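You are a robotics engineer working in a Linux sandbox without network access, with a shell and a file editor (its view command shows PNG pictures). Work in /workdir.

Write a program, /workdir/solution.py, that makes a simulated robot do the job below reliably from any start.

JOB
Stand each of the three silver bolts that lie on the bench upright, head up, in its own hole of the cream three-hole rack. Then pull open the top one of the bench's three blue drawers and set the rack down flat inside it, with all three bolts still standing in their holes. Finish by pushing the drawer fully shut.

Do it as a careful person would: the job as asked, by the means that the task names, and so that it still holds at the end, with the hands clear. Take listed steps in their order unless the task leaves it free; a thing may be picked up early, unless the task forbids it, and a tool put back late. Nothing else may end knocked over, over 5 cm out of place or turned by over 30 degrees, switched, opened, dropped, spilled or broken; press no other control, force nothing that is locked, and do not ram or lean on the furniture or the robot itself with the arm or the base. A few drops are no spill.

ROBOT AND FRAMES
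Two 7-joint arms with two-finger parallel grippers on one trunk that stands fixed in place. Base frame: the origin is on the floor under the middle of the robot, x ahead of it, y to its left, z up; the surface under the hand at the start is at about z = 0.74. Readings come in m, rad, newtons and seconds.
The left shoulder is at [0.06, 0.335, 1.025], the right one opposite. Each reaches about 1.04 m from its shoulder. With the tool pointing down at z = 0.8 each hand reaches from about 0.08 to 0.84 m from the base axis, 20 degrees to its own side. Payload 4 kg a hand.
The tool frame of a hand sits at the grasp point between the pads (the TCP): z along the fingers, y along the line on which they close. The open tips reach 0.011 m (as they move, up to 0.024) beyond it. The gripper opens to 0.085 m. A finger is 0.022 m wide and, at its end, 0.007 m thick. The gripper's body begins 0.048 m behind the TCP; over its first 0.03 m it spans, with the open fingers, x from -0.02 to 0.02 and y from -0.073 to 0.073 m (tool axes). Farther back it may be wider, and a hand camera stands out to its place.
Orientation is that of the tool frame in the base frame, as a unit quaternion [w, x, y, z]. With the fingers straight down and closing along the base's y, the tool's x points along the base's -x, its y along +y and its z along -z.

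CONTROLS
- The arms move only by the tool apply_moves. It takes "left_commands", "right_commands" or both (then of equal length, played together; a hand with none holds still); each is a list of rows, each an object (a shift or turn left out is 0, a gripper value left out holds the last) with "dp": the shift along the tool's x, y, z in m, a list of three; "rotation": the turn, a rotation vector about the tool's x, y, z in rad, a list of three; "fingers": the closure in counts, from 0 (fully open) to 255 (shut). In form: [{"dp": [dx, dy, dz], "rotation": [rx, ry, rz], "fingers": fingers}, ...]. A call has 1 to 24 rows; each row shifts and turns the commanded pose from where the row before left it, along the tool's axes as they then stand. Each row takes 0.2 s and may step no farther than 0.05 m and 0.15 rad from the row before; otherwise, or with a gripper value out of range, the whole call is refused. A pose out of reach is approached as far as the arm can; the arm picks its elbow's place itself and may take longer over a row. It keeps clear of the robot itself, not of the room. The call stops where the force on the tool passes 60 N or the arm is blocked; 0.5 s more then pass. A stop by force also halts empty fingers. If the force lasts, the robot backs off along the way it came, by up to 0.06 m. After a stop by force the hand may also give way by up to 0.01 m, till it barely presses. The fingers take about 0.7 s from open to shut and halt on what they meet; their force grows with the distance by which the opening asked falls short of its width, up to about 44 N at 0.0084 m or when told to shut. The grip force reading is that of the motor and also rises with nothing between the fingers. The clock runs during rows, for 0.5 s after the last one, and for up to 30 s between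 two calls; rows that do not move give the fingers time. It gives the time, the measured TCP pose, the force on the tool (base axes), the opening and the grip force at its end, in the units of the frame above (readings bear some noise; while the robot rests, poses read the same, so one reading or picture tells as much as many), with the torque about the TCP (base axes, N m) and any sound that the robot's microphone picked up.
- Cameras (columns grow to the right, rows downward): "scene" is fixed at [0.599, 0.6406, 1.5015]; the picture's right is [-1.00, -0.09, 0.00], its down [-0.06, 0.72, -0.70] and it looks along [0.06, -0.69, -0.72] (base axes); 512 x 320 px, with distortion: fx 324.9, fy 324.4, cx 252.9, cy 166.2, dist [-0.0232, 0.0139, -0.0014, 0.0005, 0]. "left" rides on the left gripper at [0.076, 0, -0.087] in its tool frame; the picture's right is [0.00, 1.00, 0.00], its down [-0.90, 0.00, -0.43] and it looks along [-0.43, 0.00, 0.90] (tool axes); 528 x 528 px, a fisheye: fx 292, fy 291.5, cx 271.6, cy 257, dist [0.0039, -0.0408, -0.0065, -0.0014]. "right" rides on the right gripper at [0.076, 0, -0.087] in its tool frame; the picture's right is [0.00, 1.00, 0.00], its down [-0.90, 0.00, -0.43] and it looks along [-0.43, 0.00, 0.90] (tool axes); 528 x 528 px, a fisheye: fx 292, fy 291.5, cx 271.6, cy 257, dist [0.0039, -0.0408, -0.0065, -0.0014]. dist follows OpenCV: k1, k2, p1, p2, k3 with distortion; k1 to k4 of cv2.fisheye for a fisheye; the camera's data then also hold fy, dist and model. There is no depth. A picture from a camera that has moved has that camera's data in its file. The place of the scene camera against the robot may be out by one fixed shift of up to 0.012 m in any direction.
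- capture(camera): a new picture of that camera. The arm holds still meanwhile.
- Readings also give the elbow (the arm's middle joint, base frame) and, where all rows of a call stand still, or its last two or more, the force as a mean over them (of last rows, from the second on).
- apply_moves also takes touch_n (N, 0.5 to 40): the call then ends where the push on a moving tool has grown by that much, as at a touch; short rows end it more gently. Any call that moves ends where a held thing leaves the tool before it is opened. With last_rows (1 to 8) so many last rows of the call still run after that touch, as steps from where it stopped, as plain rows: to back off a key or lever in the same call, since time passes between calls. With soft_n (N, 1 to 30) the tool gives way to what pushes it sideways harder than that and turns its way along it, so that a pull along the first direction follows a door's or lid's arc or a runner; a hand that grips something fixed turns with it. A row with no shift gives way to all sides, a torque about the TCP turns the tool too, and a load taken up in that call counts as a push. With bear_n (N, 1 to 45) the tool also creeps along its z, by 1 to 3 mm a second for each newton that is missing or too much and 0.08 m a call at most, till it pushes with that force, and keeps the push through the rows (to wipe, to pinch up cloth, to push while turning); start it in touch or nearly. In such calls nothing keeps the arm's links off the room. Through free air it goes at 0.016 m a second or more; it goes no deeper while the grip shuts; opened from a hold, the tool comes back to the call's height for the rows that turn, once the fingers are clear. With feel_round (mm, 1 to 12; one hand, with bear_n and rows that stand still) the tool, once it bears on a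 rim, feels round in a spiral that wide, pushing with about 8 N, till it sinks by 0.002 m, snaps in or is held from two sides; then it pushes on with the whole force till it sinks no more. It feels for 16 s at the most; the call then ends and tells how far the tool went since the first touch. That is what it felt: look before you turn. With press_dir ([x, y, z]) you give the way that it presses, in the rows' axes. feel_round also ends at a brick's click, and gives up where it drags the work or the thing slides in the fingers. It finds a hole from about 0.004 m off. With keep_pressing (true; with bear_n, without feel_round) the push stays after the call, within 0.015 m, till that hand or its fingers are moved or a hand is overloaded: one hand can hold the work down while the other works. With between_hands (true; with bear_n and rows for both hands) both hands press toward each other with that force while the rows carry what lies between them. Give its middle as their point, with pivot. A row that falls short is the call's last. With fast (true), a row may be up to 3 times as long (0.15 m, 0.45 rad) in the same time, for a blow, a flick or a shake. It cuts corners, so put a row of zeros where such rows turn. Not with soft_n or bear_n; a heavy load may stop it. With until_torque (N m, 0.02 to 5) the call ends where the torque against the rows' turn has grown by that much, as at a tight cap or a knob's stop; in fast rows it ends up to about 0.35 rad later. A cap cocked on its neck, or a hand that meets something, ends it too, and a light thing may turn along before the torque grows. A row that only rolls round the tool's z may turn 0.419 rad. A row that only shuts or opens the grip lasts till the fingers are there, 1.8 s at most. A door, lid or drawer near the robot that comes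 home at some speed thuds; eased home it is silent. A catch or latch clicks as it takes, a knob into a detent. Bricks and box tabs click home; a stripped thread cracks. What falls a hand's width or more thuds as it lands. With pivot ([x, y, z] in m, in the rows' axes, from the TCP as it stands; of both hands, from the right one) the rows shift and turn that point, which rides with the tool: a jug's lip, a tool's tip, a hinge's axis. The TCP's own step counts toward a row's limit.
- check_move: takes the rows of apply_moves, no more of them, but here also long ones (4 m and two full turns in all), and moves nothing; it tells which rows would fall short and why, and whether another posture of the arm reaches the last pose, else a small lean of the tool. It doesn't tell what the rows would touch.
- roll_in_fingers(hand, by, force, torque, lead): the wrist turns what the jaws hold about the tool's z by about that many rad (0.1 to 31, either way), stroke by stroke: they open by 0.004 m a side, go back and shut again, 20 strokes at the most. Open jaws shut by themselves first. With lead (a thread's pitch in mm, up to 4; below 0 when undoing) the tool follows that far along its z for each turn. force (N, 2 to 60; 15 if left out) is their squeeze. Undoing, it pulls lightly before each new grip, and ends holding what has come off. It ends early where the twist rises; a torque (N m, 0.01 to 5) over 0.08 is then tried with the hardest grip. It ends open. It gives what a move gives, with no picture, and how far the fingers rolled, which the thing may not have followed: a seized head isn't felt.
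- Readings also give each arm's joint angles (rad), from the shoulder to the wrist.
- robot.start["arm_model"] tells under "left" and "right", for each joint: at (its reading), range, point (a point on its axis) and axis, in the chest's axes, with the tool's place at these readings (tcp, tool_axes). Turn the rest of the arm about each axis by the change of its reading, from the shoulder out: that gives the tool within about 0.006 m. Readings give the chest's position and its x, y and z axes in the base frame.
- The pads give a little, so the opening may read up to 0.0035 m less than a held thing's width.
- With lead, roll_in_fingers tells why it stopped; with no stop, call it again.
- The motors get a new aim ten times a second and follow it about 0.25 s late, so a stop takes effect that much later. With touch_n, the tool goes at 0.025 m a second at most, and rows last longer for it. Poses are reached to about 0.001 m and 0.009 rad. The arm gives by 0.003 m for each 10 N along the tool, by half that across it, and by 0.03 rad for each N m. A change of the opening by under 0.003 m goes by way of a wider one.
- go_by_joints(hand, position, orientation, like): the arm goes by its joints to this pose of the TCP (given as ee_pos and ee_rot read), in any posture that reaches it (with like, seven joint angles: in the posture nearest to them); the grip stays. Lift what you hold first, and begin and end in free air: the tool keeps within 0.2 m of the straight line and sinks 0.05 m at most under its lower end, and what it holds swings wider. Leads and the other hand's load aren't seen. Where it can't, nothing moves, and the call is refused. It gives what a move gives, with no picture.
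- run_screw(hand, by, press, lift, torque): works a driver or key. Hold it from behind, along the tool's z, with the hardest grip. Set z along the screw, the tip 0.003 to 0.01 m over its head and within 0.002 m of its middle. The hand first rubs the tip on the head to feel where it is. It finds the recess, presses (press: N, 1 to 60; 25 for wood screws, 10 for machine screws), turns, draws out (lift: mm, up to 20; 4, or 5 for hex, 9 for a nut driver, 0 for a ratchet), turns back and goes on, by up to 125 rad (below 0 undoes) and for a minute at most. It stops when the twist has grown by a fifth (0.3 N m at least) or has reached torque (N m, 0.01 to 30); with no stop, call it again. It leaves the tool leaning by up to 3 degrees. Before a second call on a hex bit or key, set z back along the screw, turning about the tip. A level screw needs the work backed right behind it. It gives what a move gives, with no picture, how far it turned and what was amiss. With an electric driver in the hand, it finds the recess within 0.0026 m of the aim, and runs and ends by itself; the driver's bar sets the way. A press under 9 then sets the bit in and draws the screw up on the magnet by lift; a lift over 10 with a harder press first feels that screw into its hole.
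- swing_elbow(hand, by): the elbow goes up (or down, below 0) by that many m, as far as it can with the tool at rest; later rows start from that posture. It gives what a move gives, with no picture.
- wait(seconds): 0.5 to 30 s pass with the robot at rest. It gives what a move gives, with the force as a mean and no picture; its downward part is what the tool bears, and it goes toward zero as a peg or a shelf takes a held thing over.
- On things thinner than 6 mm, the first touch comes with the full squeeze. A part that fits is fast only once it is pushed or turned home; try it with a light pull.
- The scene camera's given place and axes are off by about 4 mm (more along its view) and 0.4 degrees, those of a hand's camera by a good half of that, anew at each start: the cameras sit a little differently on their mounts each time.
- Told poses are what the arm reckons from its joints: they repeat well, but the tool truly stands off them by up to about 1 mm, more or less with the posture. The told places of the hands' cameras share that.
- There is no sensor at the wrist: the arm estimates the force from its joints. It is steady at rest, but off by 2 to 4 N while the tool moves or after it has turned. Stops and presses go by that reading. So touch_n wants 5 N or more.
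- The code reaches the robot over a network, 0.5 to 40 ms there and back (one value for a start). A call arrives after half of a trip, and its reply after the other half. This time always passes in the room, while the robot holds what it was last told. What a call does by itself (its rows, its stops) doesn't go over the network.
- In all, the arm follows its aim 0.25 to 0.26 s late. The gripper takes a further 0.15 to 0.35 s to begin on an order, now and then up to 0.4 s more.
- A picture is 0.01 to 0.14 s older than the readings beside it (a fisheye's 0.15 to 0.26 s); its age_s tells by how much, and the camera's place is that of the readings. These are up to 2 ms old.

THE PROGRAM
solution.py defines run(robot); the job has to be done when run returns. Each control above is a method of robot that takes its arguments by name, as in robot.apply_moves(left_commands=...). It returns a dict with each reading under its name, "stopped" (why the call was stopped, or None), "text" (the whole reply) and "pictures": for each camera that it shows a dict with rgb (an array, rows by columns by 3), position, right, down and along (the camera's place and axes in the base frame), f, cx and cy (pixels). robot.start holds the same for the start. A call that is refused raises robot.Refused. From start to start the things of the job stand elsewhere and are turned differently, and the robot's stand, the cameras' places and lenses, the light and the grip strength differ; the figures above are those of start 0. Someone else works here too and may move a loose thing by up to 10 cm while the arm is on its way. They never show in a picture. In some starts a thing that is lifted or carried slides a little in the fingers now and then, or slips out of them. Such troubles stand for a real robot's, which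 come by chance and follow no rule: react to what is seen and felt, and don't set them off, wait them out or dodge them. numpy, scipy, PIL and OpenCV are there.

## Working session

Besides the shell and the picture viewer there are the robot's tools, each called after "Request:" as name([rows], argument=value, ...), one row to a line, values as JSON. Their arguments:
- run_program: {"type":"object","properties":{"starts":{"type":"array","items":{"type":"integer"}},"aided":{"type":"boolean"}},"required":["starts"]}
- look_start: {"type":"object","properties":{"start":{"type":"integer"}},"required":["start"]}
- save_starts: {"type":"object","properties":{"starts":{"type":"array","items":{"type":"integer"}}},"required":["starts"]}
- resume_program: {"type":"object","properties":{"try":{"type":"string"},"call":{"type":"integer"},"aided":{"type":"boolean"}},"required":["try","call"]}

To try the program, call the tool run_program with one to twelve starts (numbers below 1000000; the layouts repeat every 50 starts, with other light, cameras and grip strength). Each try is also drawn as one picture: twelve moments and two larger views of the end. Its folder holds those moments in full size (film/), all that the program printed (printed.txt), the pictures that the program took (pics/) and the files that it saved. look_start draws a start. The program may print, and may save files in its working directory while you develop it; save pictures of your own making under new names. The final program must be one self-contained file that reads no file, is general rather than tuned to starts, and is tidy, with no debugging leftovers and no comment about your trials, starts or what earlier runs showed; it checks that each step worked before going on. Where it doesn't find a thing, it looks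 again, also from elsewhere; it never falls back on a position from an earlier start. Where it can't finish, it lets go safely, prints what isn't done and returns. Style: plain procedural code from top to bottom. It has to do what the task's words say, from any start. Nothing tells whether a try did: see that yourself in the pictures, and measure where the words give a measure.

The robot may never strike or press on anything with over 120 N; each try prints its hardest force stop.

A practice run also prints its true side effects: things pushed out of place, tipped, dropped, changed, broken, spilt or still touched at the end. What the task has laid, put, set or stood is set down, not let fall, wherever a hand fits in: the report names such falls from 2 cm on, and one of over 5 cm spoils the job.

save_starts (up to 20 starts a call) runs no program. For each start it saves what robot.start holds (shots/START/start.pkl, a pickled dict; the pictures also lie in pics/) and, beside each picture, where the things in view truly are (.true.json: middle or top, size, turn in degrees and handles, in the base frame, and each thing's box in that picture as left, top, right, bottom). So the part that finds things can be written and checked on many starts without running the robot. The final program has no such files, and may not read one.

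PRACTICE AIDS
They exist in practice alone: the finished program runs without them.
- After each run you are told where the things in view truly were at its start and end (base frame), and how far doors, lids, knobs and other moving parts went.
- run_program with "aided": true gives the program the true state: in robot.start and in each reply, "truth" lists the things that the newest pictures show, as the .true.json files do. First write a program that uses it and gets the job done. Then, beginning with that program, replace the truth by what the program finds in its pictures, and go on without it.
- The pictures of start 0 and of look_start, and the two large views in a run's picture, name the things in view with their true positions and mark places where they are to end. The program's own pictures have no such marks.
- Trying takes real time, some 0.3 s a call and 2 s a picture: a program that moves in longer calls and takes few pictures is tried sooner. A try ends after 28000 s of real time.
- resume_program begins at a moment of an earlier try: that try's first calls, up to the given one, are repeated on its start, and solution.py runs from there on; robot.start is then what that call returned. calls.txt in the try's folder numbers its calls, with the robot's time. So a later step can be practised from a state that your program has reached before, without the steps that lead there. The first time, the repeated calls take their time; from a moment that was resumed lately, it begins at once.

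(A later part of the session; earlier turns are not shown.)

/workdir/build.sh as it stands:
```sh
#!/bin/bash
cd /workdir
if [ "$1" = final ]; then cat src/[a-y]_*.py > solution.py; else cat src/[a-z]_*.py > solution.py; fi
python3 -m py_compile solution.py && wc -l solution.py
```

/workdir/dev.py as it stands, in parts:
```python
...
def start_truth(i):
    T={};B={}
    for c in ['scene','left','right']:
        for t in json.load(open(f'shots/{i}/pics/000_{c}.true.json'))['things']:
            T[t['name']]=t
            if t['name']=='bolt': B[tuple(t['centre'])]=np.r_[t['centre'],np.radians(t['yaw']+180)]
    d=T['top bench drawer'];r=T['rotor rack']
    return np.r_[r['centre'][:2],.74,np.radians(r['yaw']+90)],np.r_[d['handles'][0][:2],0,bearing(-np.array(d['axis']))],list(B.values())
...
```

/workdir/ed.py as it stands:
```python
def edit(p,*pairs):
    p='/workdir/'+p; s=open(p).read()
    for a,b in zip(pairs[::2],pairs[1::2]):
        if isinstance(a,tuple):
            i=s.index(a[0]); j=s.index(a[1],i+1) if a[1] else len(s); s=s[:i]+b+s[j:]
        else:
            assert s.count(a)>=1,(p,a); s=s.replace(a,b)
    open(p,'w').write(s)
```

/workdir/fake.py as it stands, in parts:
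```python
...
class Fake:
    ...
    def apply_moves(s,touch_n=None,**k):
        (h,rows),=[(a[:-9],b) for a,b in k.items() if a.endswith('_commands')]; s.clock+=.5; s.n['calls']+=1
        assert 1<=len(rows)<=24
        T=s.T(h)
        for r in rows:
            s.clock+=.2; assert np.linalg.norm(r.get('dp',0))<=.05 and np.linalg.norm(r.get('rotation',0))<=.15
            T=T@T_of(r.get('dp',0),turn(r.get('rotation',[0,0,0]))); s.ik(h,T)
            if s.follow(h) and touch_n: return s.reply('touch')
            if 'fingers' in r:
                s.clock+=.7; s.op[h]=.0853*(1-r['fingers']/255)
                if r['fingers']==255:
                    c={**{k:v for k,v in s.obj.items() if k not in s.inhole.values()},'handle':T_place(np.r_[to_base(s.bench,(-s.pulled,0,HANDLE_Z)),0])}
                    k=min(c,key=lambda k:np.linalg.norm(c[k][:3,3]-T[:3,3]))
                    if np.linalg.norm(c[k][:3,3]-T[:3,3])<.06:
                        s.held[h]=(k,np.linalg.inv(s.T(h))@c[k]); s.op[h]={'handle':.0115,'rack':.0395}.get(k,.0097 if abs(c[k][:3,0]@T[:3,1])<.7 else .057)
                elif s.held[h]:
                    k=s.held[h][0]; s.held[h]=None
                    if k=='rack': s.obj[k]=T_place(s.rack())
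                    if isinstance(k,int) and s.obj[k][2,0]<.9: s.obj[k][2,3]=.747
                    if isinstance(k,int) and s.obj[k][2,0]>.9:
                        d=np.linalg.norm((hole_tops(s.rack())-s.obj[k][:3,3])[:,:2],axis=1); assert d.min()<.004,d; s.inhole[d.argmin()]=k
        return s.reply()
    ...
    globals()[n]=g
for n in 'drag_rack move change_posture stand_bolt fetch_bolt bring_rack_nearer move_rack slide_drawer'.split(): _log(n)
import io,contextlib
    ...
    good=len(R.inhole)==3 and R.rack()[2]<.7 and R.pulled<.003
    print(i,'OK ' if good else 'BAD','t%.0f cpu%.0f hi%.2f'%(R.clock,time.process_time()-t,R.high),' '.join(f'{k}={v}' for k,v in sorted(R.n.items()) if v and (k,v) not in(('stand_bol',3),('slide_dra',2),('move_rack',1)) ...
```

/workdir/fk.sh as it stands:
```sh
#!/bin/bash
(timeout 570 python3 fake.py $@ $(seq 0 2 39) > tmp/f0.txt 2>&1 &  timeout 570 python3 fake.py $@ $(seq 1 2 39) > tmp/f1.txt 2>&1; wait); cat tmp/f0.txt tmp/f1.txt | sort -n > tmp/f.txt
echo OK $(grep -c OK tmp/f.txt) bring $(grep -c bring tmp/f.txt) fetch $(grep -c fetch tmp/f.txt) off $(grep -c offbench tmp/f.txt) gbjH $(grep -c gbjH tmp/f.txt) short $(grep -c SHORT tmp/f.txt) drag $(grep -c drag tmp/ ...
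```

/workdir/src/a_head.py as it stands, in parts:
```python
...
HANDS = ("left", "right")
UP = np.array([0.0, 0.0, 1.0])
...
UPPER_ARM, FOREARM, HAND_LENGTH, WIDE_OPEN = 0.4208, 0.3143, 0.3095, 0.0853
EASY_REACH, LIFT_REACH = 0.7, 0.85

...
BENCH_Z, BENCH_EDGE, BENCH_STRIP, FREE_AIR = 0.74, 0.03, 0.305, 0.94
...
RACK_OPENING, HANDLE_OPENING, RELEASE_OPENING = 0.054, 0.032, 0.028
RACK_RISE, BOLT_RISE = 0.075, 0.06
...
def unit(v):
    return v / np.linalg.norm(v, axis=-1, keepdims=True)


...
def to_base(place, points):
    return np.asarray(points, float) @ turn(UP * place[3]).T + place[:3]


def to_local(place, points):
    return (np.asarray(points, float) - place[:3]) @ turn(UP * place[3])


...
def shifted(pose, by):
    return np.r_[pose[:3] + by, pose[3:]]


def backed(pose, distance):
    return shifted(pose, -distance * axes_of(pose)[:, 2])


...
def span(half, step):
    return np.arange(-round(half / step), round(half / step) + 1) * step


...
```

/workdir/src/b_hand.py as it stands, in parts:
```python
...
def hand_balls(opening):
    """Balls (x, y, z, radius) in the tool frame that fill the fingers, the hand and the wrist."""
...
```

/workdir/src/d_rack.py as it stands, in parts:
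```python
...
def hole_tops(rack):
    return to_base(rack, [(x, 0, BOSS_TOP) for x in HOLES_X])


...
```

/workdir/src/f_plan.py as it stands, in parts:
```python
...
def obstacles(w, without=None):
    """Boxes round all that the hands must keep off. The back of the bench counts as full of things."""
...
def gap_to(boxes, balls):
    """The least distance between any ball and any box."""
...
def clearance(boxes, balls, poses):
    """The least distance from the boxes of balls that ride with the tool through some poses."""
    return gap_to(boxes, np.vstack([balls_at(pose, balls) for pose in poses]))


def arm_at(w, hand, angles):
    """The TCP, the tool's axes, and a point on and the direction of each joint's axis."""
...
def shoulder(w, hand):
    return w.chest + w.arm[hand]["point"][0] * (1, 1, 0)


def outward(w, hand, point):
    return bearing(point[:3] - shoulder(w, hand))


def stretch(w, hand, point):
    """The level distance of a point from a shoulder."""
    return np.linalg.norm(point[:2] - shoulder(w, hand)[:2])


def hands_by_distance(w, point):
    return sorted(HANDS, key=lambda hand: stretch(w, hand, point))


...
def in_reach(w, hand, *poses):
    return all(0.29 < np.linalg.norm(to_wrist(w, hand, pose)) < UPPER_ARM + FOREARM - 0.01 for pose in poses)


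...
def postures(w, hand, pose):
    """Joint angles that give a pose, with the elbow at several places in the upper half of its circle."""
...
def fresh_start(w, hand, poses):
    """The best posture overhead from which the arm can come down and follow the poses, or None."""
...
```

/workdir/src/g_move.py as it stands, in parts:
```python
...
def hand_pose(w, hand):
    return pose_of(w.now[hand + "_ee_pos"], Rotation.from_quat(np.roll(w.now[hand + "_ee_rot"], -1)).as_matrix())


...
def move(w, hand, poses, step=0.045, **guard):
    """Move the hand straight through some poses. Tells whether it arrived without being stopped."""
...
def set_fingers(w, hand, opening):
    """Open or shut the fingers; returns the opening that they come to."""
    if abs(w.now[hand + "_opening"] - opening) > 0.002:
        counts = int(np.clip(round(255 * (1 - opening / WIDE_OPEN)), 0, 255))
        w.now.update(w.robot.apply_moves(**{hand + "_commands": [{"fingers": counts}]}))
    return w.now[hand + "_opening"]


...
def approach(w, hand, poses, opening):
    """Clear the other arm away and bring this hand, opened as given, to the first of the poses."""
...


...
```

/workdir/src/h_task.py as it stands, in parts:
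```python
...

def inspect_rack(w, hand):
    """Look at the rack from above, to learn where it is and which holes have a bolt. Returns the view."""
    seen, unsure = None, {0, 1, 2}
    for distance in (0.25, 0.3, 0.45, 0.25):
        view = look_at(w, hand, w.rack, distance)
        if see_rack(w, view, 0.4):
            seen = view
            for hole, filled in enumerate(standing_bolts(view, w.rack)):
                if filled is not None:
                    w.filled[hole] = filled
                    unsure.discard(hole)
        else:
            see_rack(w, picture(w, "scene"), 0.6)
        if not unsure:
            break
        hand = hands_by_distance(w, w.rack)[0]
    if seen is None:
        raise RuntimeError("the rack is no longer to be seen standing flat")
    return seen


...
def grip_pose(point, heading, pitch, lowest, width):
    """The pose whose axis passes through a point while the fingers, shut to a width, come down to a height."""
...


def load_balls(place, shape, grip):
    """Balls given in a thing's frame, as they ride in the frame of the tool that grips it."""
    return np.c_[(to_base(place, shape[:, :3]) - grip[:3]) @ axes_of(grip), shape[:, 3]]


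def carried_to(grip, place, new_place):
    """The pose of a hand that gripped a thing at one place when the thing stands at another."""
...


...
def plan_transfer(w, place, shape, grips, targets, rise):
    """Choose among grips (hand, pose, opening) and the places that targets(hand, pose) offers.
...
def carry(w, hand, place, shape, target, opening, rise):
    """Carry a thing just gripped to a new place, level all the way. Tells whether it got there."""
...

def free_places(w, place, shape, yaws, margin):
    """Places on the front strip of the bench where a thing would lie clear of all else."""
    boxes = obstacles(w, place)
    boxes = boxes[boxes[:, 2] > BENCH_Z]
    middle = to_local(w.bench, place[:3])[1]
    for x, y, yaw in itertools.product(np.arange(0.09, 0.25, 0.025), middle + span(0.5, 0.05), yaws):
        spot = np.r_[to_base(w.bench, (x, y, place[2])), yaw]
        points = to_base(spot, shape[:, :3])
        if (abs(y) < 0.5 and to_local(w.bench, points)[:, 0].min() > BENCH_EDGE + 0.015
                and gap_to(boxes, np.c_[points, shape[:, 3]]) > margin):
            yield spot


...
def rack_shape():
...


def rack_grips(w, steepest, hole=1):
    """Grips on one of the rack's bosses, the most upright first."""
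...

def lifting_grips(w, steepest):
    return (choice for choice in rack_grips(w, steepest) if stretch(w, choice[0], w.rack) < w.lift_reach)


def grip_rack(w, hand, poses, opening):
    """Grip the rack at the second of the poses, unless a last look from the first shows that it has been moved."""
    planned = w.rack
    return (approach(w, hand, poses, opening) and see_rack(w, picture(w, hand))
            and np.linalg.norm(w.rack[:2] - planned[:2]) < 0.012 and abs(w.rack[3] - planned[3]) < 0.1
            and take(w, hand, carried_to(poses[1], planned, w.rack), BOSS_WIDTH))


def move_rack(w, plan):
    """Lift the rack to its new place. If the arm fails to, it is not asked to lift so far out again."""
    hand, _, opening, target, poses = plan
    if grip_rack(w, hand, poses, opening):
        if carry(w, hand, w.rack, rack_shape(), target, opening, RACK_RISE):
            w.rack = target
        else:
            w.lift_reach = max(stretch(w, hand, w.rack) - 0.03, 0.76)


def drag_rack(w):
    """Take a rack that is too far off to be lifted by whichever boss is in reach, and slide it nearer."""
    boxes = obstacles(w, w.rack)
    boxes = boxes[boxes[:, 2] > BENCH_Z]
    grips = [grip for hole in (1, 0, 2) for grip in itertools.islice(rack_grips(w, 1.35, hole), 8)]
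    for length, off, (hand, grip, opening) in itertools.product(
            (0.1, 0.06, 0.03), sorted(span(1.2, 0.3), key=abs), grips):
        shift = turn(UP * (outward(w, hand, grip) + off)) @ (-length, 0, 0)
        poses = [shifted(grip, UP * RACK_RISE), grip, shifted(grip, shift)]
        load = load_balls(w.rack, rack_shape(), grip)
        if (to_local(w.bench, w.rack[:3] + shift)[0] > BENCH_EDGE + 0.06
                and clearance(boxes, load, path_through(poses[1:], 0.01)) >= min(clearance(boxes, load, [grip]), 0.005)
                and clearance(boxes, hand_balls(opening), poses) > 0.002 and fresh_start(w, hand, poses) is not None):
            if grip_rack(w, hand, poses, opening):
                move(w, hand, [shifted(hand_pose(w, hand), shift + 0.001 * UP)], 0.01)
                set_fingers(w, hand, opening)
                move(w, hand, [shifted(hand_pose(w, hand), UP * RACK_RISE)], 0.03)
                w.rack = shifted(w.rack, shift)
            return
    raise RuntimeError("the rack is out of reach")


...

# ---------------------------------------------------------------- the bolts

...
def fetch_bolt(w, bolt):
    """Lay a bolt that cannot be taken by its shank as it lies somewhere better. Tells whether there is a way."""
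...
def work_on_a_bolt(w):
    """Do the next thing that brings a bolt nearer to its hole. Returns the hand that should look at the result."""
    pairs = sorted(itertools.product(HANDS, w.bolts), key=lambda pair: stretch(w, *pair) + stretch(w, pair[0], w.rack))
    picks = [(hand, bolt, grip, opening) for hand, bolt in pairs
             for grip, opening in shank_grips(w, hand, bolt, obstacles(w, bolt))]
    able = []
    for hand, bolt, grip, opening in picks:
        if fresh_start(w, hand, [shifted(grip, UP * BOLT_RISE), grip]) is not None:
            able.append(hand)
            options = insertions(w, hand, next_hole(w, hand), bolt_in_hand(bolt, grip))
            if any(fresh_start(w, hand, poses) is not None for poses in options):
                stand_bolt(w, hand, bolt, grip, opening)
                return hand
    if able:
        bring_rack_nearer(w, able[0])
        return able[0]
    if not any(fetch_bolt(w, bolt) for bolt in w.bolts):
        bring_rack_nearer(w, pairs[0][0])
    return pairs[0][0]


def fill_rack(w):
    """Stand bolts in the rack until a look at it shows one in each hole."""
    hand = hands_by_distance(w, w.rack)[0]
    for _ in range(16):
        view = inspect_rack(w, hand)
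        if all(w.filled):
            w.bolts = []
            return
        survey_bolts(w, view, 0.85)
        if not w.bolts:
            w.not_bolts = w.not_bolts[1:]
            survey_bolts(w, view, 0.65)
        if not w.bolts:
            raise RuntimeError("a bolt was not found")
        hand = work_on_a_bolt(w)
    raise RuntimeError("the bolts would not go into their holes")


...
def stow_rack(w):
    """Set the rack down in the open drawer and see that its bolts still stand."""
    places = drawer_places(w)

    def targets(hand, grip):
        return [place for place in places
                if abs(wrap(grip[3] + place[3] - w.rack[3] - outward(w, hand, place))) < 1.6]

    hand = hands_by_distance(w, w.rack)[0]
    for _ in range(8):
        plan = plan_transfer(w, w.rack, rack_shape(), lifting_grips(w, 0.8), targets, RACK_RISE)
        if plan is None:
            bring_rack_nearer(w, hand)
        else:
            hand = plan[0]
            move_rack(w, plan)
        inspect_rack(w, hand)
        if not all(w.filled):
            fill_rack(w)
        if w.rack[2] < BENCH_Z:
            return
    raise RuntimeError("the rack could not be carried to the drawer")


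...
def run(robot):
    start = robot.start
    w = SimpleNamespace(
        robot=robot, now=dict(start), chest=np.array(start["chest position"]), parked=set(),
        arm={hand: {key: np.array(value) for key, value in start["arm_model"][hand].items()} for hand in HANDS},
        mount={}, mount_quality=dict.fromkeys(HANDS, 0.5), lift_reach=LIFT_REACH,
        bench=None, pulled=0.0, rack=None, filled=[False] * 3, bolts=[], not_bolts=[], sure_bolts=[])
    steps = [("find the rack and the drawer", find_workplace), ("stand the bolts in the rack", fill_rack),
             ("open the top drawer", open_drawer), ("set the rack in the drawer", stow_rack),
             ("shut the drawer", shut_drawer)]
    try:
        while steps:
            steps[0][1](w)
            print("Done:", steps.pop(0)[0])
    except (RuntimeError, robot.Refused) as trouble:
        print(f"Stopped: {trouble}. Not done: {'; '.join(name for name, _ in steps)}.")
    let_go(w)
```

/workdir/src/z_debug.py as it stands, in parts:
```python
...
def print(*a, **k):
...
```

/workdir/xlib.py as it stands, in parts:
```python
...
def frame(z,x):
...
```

```bash
cd /workdir && cat > tmp/t9.py <<'E'
exec(open('/workdir/fake.py').read().split("if __name__")[0])
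R=Fake(0); w=R.w
def torque(h,q,m=.8):
    tcp,A,P,D=arm_at(w,h,q); S=shoulder(w,h); E=P[3]; W=tcp-A[:,2]*HAND_LENGTH
    u=unit(E-S); f=unit(W-E); z=A[:,2]
    M=[(1.16,S+.1*u),(1.16,S+.328*u),(.93,E+.075*f),(.678,E+.272*f),(.678,W+.045*z),(.5,W+.135*z),(.95,W+.22*z),(m,tcp)]
    return abs(sum(np.cross(p-S,-9.81*k*UP) for k,p in M)@D[1])
for r in (.8,.85,.887,.927,.95):
    row=[]
    for p in (.39,.52,.65,.78,.91,1.04,1.2):
        g=grip_pose(np.r_[.06+r,.335,.765],0,p,.751,.04)
        row.append('%.1f'%torque('left',next(postures(w,'left',g))) if in_reach(w,'left',g) else ' -- ')
    print(r,row)
print(torque('left',[0.47, 1.51, 0.78, 0.39, -1.05, 0.48, 0.33]),torque('right',[0.81, 1.44, 0.37, 1.01, 0.08, 0.15, -0.73]))
for i in (5,31,2,34):
    rack,bench,b=start_truth(i); print(i,bench.round(2),to_local(bench,rack[:3]).round(2),[to_local(bench,shoulder(w,h)).round(2) for h in HANDS])
E
python3 tmp/t9.py; grep -h 'blocked' runs/011*/log.txt runs/010*/log.txt | sed -E 's/.*(left|right).*at (\[[^]]*\]) F (\[[^]]*\]) q (\[[^]]*\]).*/\1 \2 \3 \4/' | sort -u | awk 'NR%3==1' | head; grep -h 'take.* 0.038 ' runs/01[01]*/log.txt | cut -c8-90 | sort -u | awk 'NR%2==1' | head -20
```

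```text
0.8 ['34.5', '33.5', '32.6', '31.9', '31.5', '31.2', '31.0']
0.85 [' -- ', '35.7', '34.8', '34.1', '33.6', '33.2', '33.0']
0.887 [' -- ', ' -- ', '36.5', '35.7', '35.1', '34.7', '34.5']
0.927 [' -- ', ' -- ', ' -- ', '37.5', '36.8', '36.4', '36.1']
0.95 [' -- ', ' -- ', ' -- ', '38.4', '37.8', '37.3', '37.0']
38.610498792137804 33.44072935101672
5 [ 0.78  0.    0.   -0.79] [0.11 0.1  0.74] [array([-0.74, -0.27,  1.02]), array([-0.27, -0.74,  1.02])]
31 [ 0.74  0.04  0.   -0.79] [0.13 0.12 0.74] [array([-0.69, -0.27,  1.02]), array([-0.22, -0.74,  1.02])]
2 [ 0.74 -0.03  0.   -0.79] [0.2  0.11 0.74] [array([-0.74, -0.22,  1.02]), array([-0.27, -0.69,  1.02])]
34 [ 0.78  0.    0.   -0.79] [0.15 0.14 0.74] [array([-0.74, -0.27,  1.02]), array([-0.27, -0.74,  1.02])]
left [0.9115 0.0074 0.7766 -0.7039 0.7533 -0.0142] [2.1, 0.2, -4.5] [0.2, 1.42, -0.28, 0.45, -0.18, 0.62, 0.67]
left [0.9128 0.0075 0.776 -0.7135 0.7503 -0.0071] [1.2, 1.2, -3.2] [0.21, 1.43, -0.26, 0.42, -0.19, 0.64, 0.67]
left [0.914 0.0069 0.7768 -0.7134 0.7537 -0.0125] [-1.6, 1.3, -3.3] [0.22, 1.44, -0.2, 0.41, -0.28, 0.66, 0.7]
  take  left [0.918 0.0063 0.7748 -0.7126 0.78 0] 0.038 -> True 
  take  left [0.9192 0.0061 0.7748 -0.7148 0.78 0] 0.038 -> True 
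  take  left [0.9195 0.0052 0.7748 -0.7171 0.78 0] 0.038 -> True 
  take  left [0.9202 0.0045 0.7748 -0.7152 0.78 0] 0.038 -> True 
  take  left [0.9705 0.0053 0.7736 -0.3431 0.91 0] 0.038 -> True 
 take  left [0.6671 0.6435 0.7736 0.4807 0 0] 0.038 -> True 
 take  right [0.88 -0.1034 0.7761 0.2721 0.52 0] 0.038 -> True 
 take  right [0.9015 -0.0833 0.7757 0.2855 0.65 0] 0.038 -> True 
```

```bash
cd /workdir && cat > tmp/e.py <<'E'
from ed import edit
edit('src/a_head.py','EASY_REACH, LIFT_REACH = 0.7, 0.85','EASY_REACH, LIFT_REACH = 0.7, 0.77')
edit('src/h_task.py',
('def lifting_grips','def grip_rack'),'',
('def free_places','    middle = to_local'),'''def things_on_bench(w, without):
    boxes = obstacles(w, without)
    return boxes[boxes[:, 2] > BENCH_Z]


def free_places(w, place, shape, yaws, margin):
    """Places on the front strip of the bench where a thing would lie clear of all else."""
    boxes = things_on_bench(w, place)
''',
'''        points = to_base(spot, shape[:, :3])
        if (abs(y) < 0.5 and to_local(w.bench, points)[:, 0].min() > BENCH_EDGE + 0.015
                and gap_to(boxes, np.c_[points, shape[:, 3]]) > margin):''','''        balls = placed(spot, shape)
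        if (abs(y) < 0.5 and to_local(w.bench, balls[:, :3])[:, 0].min() > BENCH_EDGE + 0.015
                and gap_to(boxes, balls) > margin):''',
'def load_balls(','''def placed(place, shape):
    """Balls given in a thing's frame, in the base frame."""
    return np.c_[to_base(place, shape[:, :3]), shape[:, 3]]


def load_balls(''',
('def move_rack','# ---------------------------------------------------------------- the bolts'),'''def slides(w, spots):
    """Ways to slide the rack to one of the spots by whichever boss is in reach, as (hand, spot, poses)."""
    boxes, shape = things_on_bench(w, w.rack), rack_shape()
    grips = [grip for hole in (1, 0, 2) for grip in itertools.islice(rack_grips(w, 1.35, hole), 8)]
    room = min(gap_to(boxes, placed(w.rack, shape)), 0.01)
    for spot in spots:
        places = np.linspace(w.rack, spot, 15)
        if all(gap_to(boxes, placed(place, shape)) >= room for place in places):
            for hand, grip, opening in grips:
                way = [carried_to(grip, w.rack, place) for place in places]
                poses = [shifted(grip, UP * RACK_RISE), *way, shifted(way[-1], UP * RACK_RISE)]
                if clearance(boxes, hand_balls(opening), way) > 0.002 and fresh_start(w, hand, poses) is not None:
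                    yield hand, spot, poses


def bring_rack_nearer(w, worker):
    """Slide the rack to a free place that is handier for a hand. Tells whether there is a way."""
    def cost(spot):
        return (abs(max(stretch(w, worker, top) for top in hole_tops(spot)) - 0.74)
                + 0.1 * np.linalg.norm(spot[:2] - w.rack[:2]) + 0.01 * abs(spot[3] - w.rack[3])
                + 0.03 * abs(np.cos(spot[3] - outward(w, worker, spot))))

    spots = sorted(free_places(w, w.rack, rack_shape(), w.rack[3] + span(1.6, 0.4), 0.04), key=cost)
    choice = next(slides(w, [spot for spot in spots if cost(spot) < cost(w.rack) - 0.01]), None)
    if choice is None:
        return False
    hand, spot, poses = choice
    if grip_rack(w, hand, poses):
        grip = hand_pose(w, hand)
        move(w, hand, [carried_to(grip, w.rack, place) for place in np.linspace(w.rack, spot, 15)[1:]], 0.012)
        set_fingers(w, hand, RACK_OPENING)
        move(w, hand, [shifted(hand_pose(w, hand), UP * RACK_RISE)], 0.03)
        w.rack = spot
    return True


''',
'def grip_rack(w, hand, poses, opening):','def grip_rack(w, hand, poses):',
'return (approach(w, hand, poses, opening) and see_rack','return (approach(w, hand, poses, RACK_OPENING) and see_rack',
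('    if able:\n','def fill_rack'),'''    if able and bring_rack_nearer(w, able[0]):
        return able[0]
    in_the_way = sorted(w.bolts, key=lambda bolt: np.linalg.norm(bolt[:2] - w.rack[:2]))
    if not any(fetch_bolt(w, bolt) for bolt in in_the_way) and not any(bring_rack_nearer(w, hand) for hand in HANDS):
        w.not_bolts += w.bolts
    return pairs[0][0]


''',
('        plan = plan_transfer(w, w.rack, rack_shape(), lifting_grips(w, 0.8)','        inspect_rack(w, hand)\n        if not all'),'''        grips = (choice for choice in rack_grips(w, 0.95) if leverage(w, *choice[:2]) < lift_reach)
        plan = plan_transfer(w, w.rack, rack_shape(), grips, targets, RACK_RISE)
        if plan is None:
            if not any(bring_rack_nearer(w, worker) for worker in hands_by_distance(w, w.rack)):
                lift_reach += 0.02
        else:
            hand, grip, opening, target, poses = plan
            if grip_rack(w, hand, poses):
                if carry(w, hand, w.rack, rack_shape(), target, opening, RACK_RISE):
                    w.rack = target
                else:
                    lift_reach = max(leverage(w, hand, grip) - 0.02, EASY_REACH)
''',
'''    hand = hands_by_distance(w, w.rack)[0]
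    for _ in range(8):''','''    hand, lift_reach = hands_by_distance(w, w.rack)[0], LIFT_REACH
    for _ in range(8):''',
' lift_reach=LIFT_REACH,','')
edit('src/f_plan.py','def hands_by_distance','''def leverage(w, hand, pose):
    """How far out the weight of a hand and its load bears on the shoulder."""
    return stretch(w, hand, backed(pose, HAND_LENGTH / 2))


def hands_by_distance''')
edit('fake.py','drag_rack move','move','move_rack slide','grip_rack slide',"('move_rack',1)","('grip_rack',1)")
edit('src/z_debug.py','drag_rack ','','move_rack','grip_rack')
E
PYTHONPATH=. python3 tmp/e.py; time ./fk.sh; grep -E 'bring|drag' tmp/f.txt
```

```text
OK 39 bring 16 fetch 10 off 7 gbjH 0 short 0 drag 0
33 BAD t345 cpu9 hi0.09 bring_rac=8 fetch_bol=1 grip_rack=8 offbench=3 slide_dra=1 ['the rack could not be carried to the draw']
2 OK  t200 cpu4 hi0.09 bring_rac=1 grip_rack=2 
5 OK  t198 cpu4 hi0.09 bring_rac=1 grip_rack=2 
6 OK  t205 cpu4 hi0.09 bring_rac=1 gbj=2 grip_rack=2 
7 OK  t199 cpu4 hi0.09 bring_rac=1 grip_rack=2 
8 OK  t215 cpu4 hi0.09 bring_rac=1 fetch_bol=1 grip_rack=2 
9 OK  t227 cpu5 hi0.10 bring_rac=1 gbj=1 grip_rack=2 
13 OK  t232 cpu5 hi0.09 bring_rac=1 fetch_bol=1 gbj=1 grip_rack=2 
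14 OK  t194 cpu4 hi0.09 bring_rac=1 grip_rack=2 
16 OK  t203 cpu5 hi0.09 bring_rac=1 gbj=1 grip_rack=2 
19 OK  t215 cpu5 hi0.09 bring_rac=1 fetch_bol=1 gbj=1 grip_rack=2 
22 OK  t220 cpu4 hi0.09 bring_rac=1 gbj=1 grip_rack=2 offbench=3 
29 OK  t215 cpu3 hi0.09 bring_rac=1 gbj=2 grip_rack=2 
31 OK  t210 cpu4 hi0.09 bring_rac=1 gbj=1 grip_rack=2 
33 BAD t345 cpu9 hi0.09 bring_rac=8 fetch_bol=1 grip_rack=8 offbench=3 slide_dra=1 ['the rack could not be carried to the draw']
34 OK  t228 cpu4 hi0.10 bring_rac=1 fetch_bol=1 gbj=1 grip_rack=2 offbench=5 
37 OK  t207 cpu4 hi0.09 bring_rac=1 gbj=1 grip_rack=2 offbench=17 
real	1m22.143s
user	2m40.723s
sys	0m0.547s
```

```bash
cd /workdir && python3 fake.py -v 33 | tail -22 | cut -c1-200 | head -14
```

```text
212 > bring_rack_nearer  left
212 > grip_rack  right ([0.857 0.088 0.85 0.484 0.65 0] ..17.. [0.554 -0.289 0.775 2.08 0.65 0] [0.554 -0.289 0.85 2.08 0.65 0])
228 < grip_rack False cpu 0.2
228 < bring_rack_nearer True cpu 0.5
238 > bring_rack_nearer  left
238 > grip_rack  right ([0.857 0.088 0.85 0.484 0.65 0] ..17.. [0.554 -0.289 0.775 2.08 0.65 0] [0.554 -0.289 0.85 2.08 0.65 0])
254 < grip_rack False cpu 0.2
254 < bring_rack_nearer True cpu 0.5
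264 > bring_rack_nearer  left
264 > grip_rack  right ([0.857 0.088 0.85 0.484 0.65 0] ..17.. [0.554 -0.289 0.775 2.08 0.65 0] [0.554 -0.289 0.85 2.08 0.65 0])
279 < grip_rack False cpu 0.2
279 < bring_rack_nearer True cpu 0.5
290 > bring_rack_nearer  left
290 > grip_rack  right ([0.857 0.088 0.85 0.484 0.65 0] ..17.. [0.554 -0.289 0.775 2.08 0.65 0] [0.554 -0.289 0.85 2.08 0.65 0])
```

```bash
cd /workdir && cat > tmp/e.py <<'E'
from ed import edit
edit('src/h_task.py',
('def slides(','    room = min('),'''def slides(w, spots, hole):
    """Ways to slide the rack by a boss to one of the spots, as (hand, spot, poses)."""
    boxes, shape = things_on_bench(w, w.rack), rack_shape()
    grips = list(itertools.islice(rack_grips(w, 1.35, hole), 20))
''',
('def bring_rack_nearer','    if choice is None:'),'''def bring_rack_nearer(w, workers):
    """Slide the rack to a free place that is handier for one of some hands. Tells whether there is a way."""
    def cost(spot):
        return 0.2 * np.linalg.norm(spot[:2] - w.rack[:2]) + 0.03 * abs(spot[3] - w.rack[3]) + min(
            5 * (max(stretch(w, worker, top) for top in hole_tops(spot)) - 0.78) ** 2 for worker in workers)

    spots = sorted(free_places(w, w.rack, rack_shape(), w.rack[3] + span(1.6, 0.4), 0.04), key=cost)
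    spots = [spot for spot in spots if cost(spot) < cost(w.rack) + 0.015
             and np.linalg.norm((spot - w.rack) * (1, 1, 0, 0.1)) > 0.03]
    choice = next((slide for hole in (1, 0, 2) for slide in slides(w, spots, hole)), None)
''',
'bring_rack_nearer(w, able[0])','bring_rack_nearer(w, able)',
'not any(bring_rack_nearer(w, hand) for hand in HANDS)','not bring_rack_nearer(w, HANDS)',
'not any(bring_rack_nearer(w, worker) for worker in hands_by_distance(w, w.rack))','not bring_rack_nearer(w, HANDS)')
edit('fake.py',"T[:3,3])<.06:","T[:3,3])<(.06 if k!='rack' else .11):")
E
PYTHONPATH=. python3 tmp/e.py; ./fk.sh; for r in 1 2 3; do ./fk.sh -r$r; done
```

```text
OK 40 bring 16 fetch 10 off 7 gbjH 0 short 0 drag 0
OK 40 bring 13 fetch 28 off 12 gbjH 0 short 0 drag 0
OK 40 bring 10 fetch 24 off 11 gbjH 0 short 0 drag 0
OK 40 bring 13 fetch 26 off 11 gbjH 1 short 1 drag 0
```

```bash
cd /workdir && ./build.sh
```

```text
1615 solution.py
```

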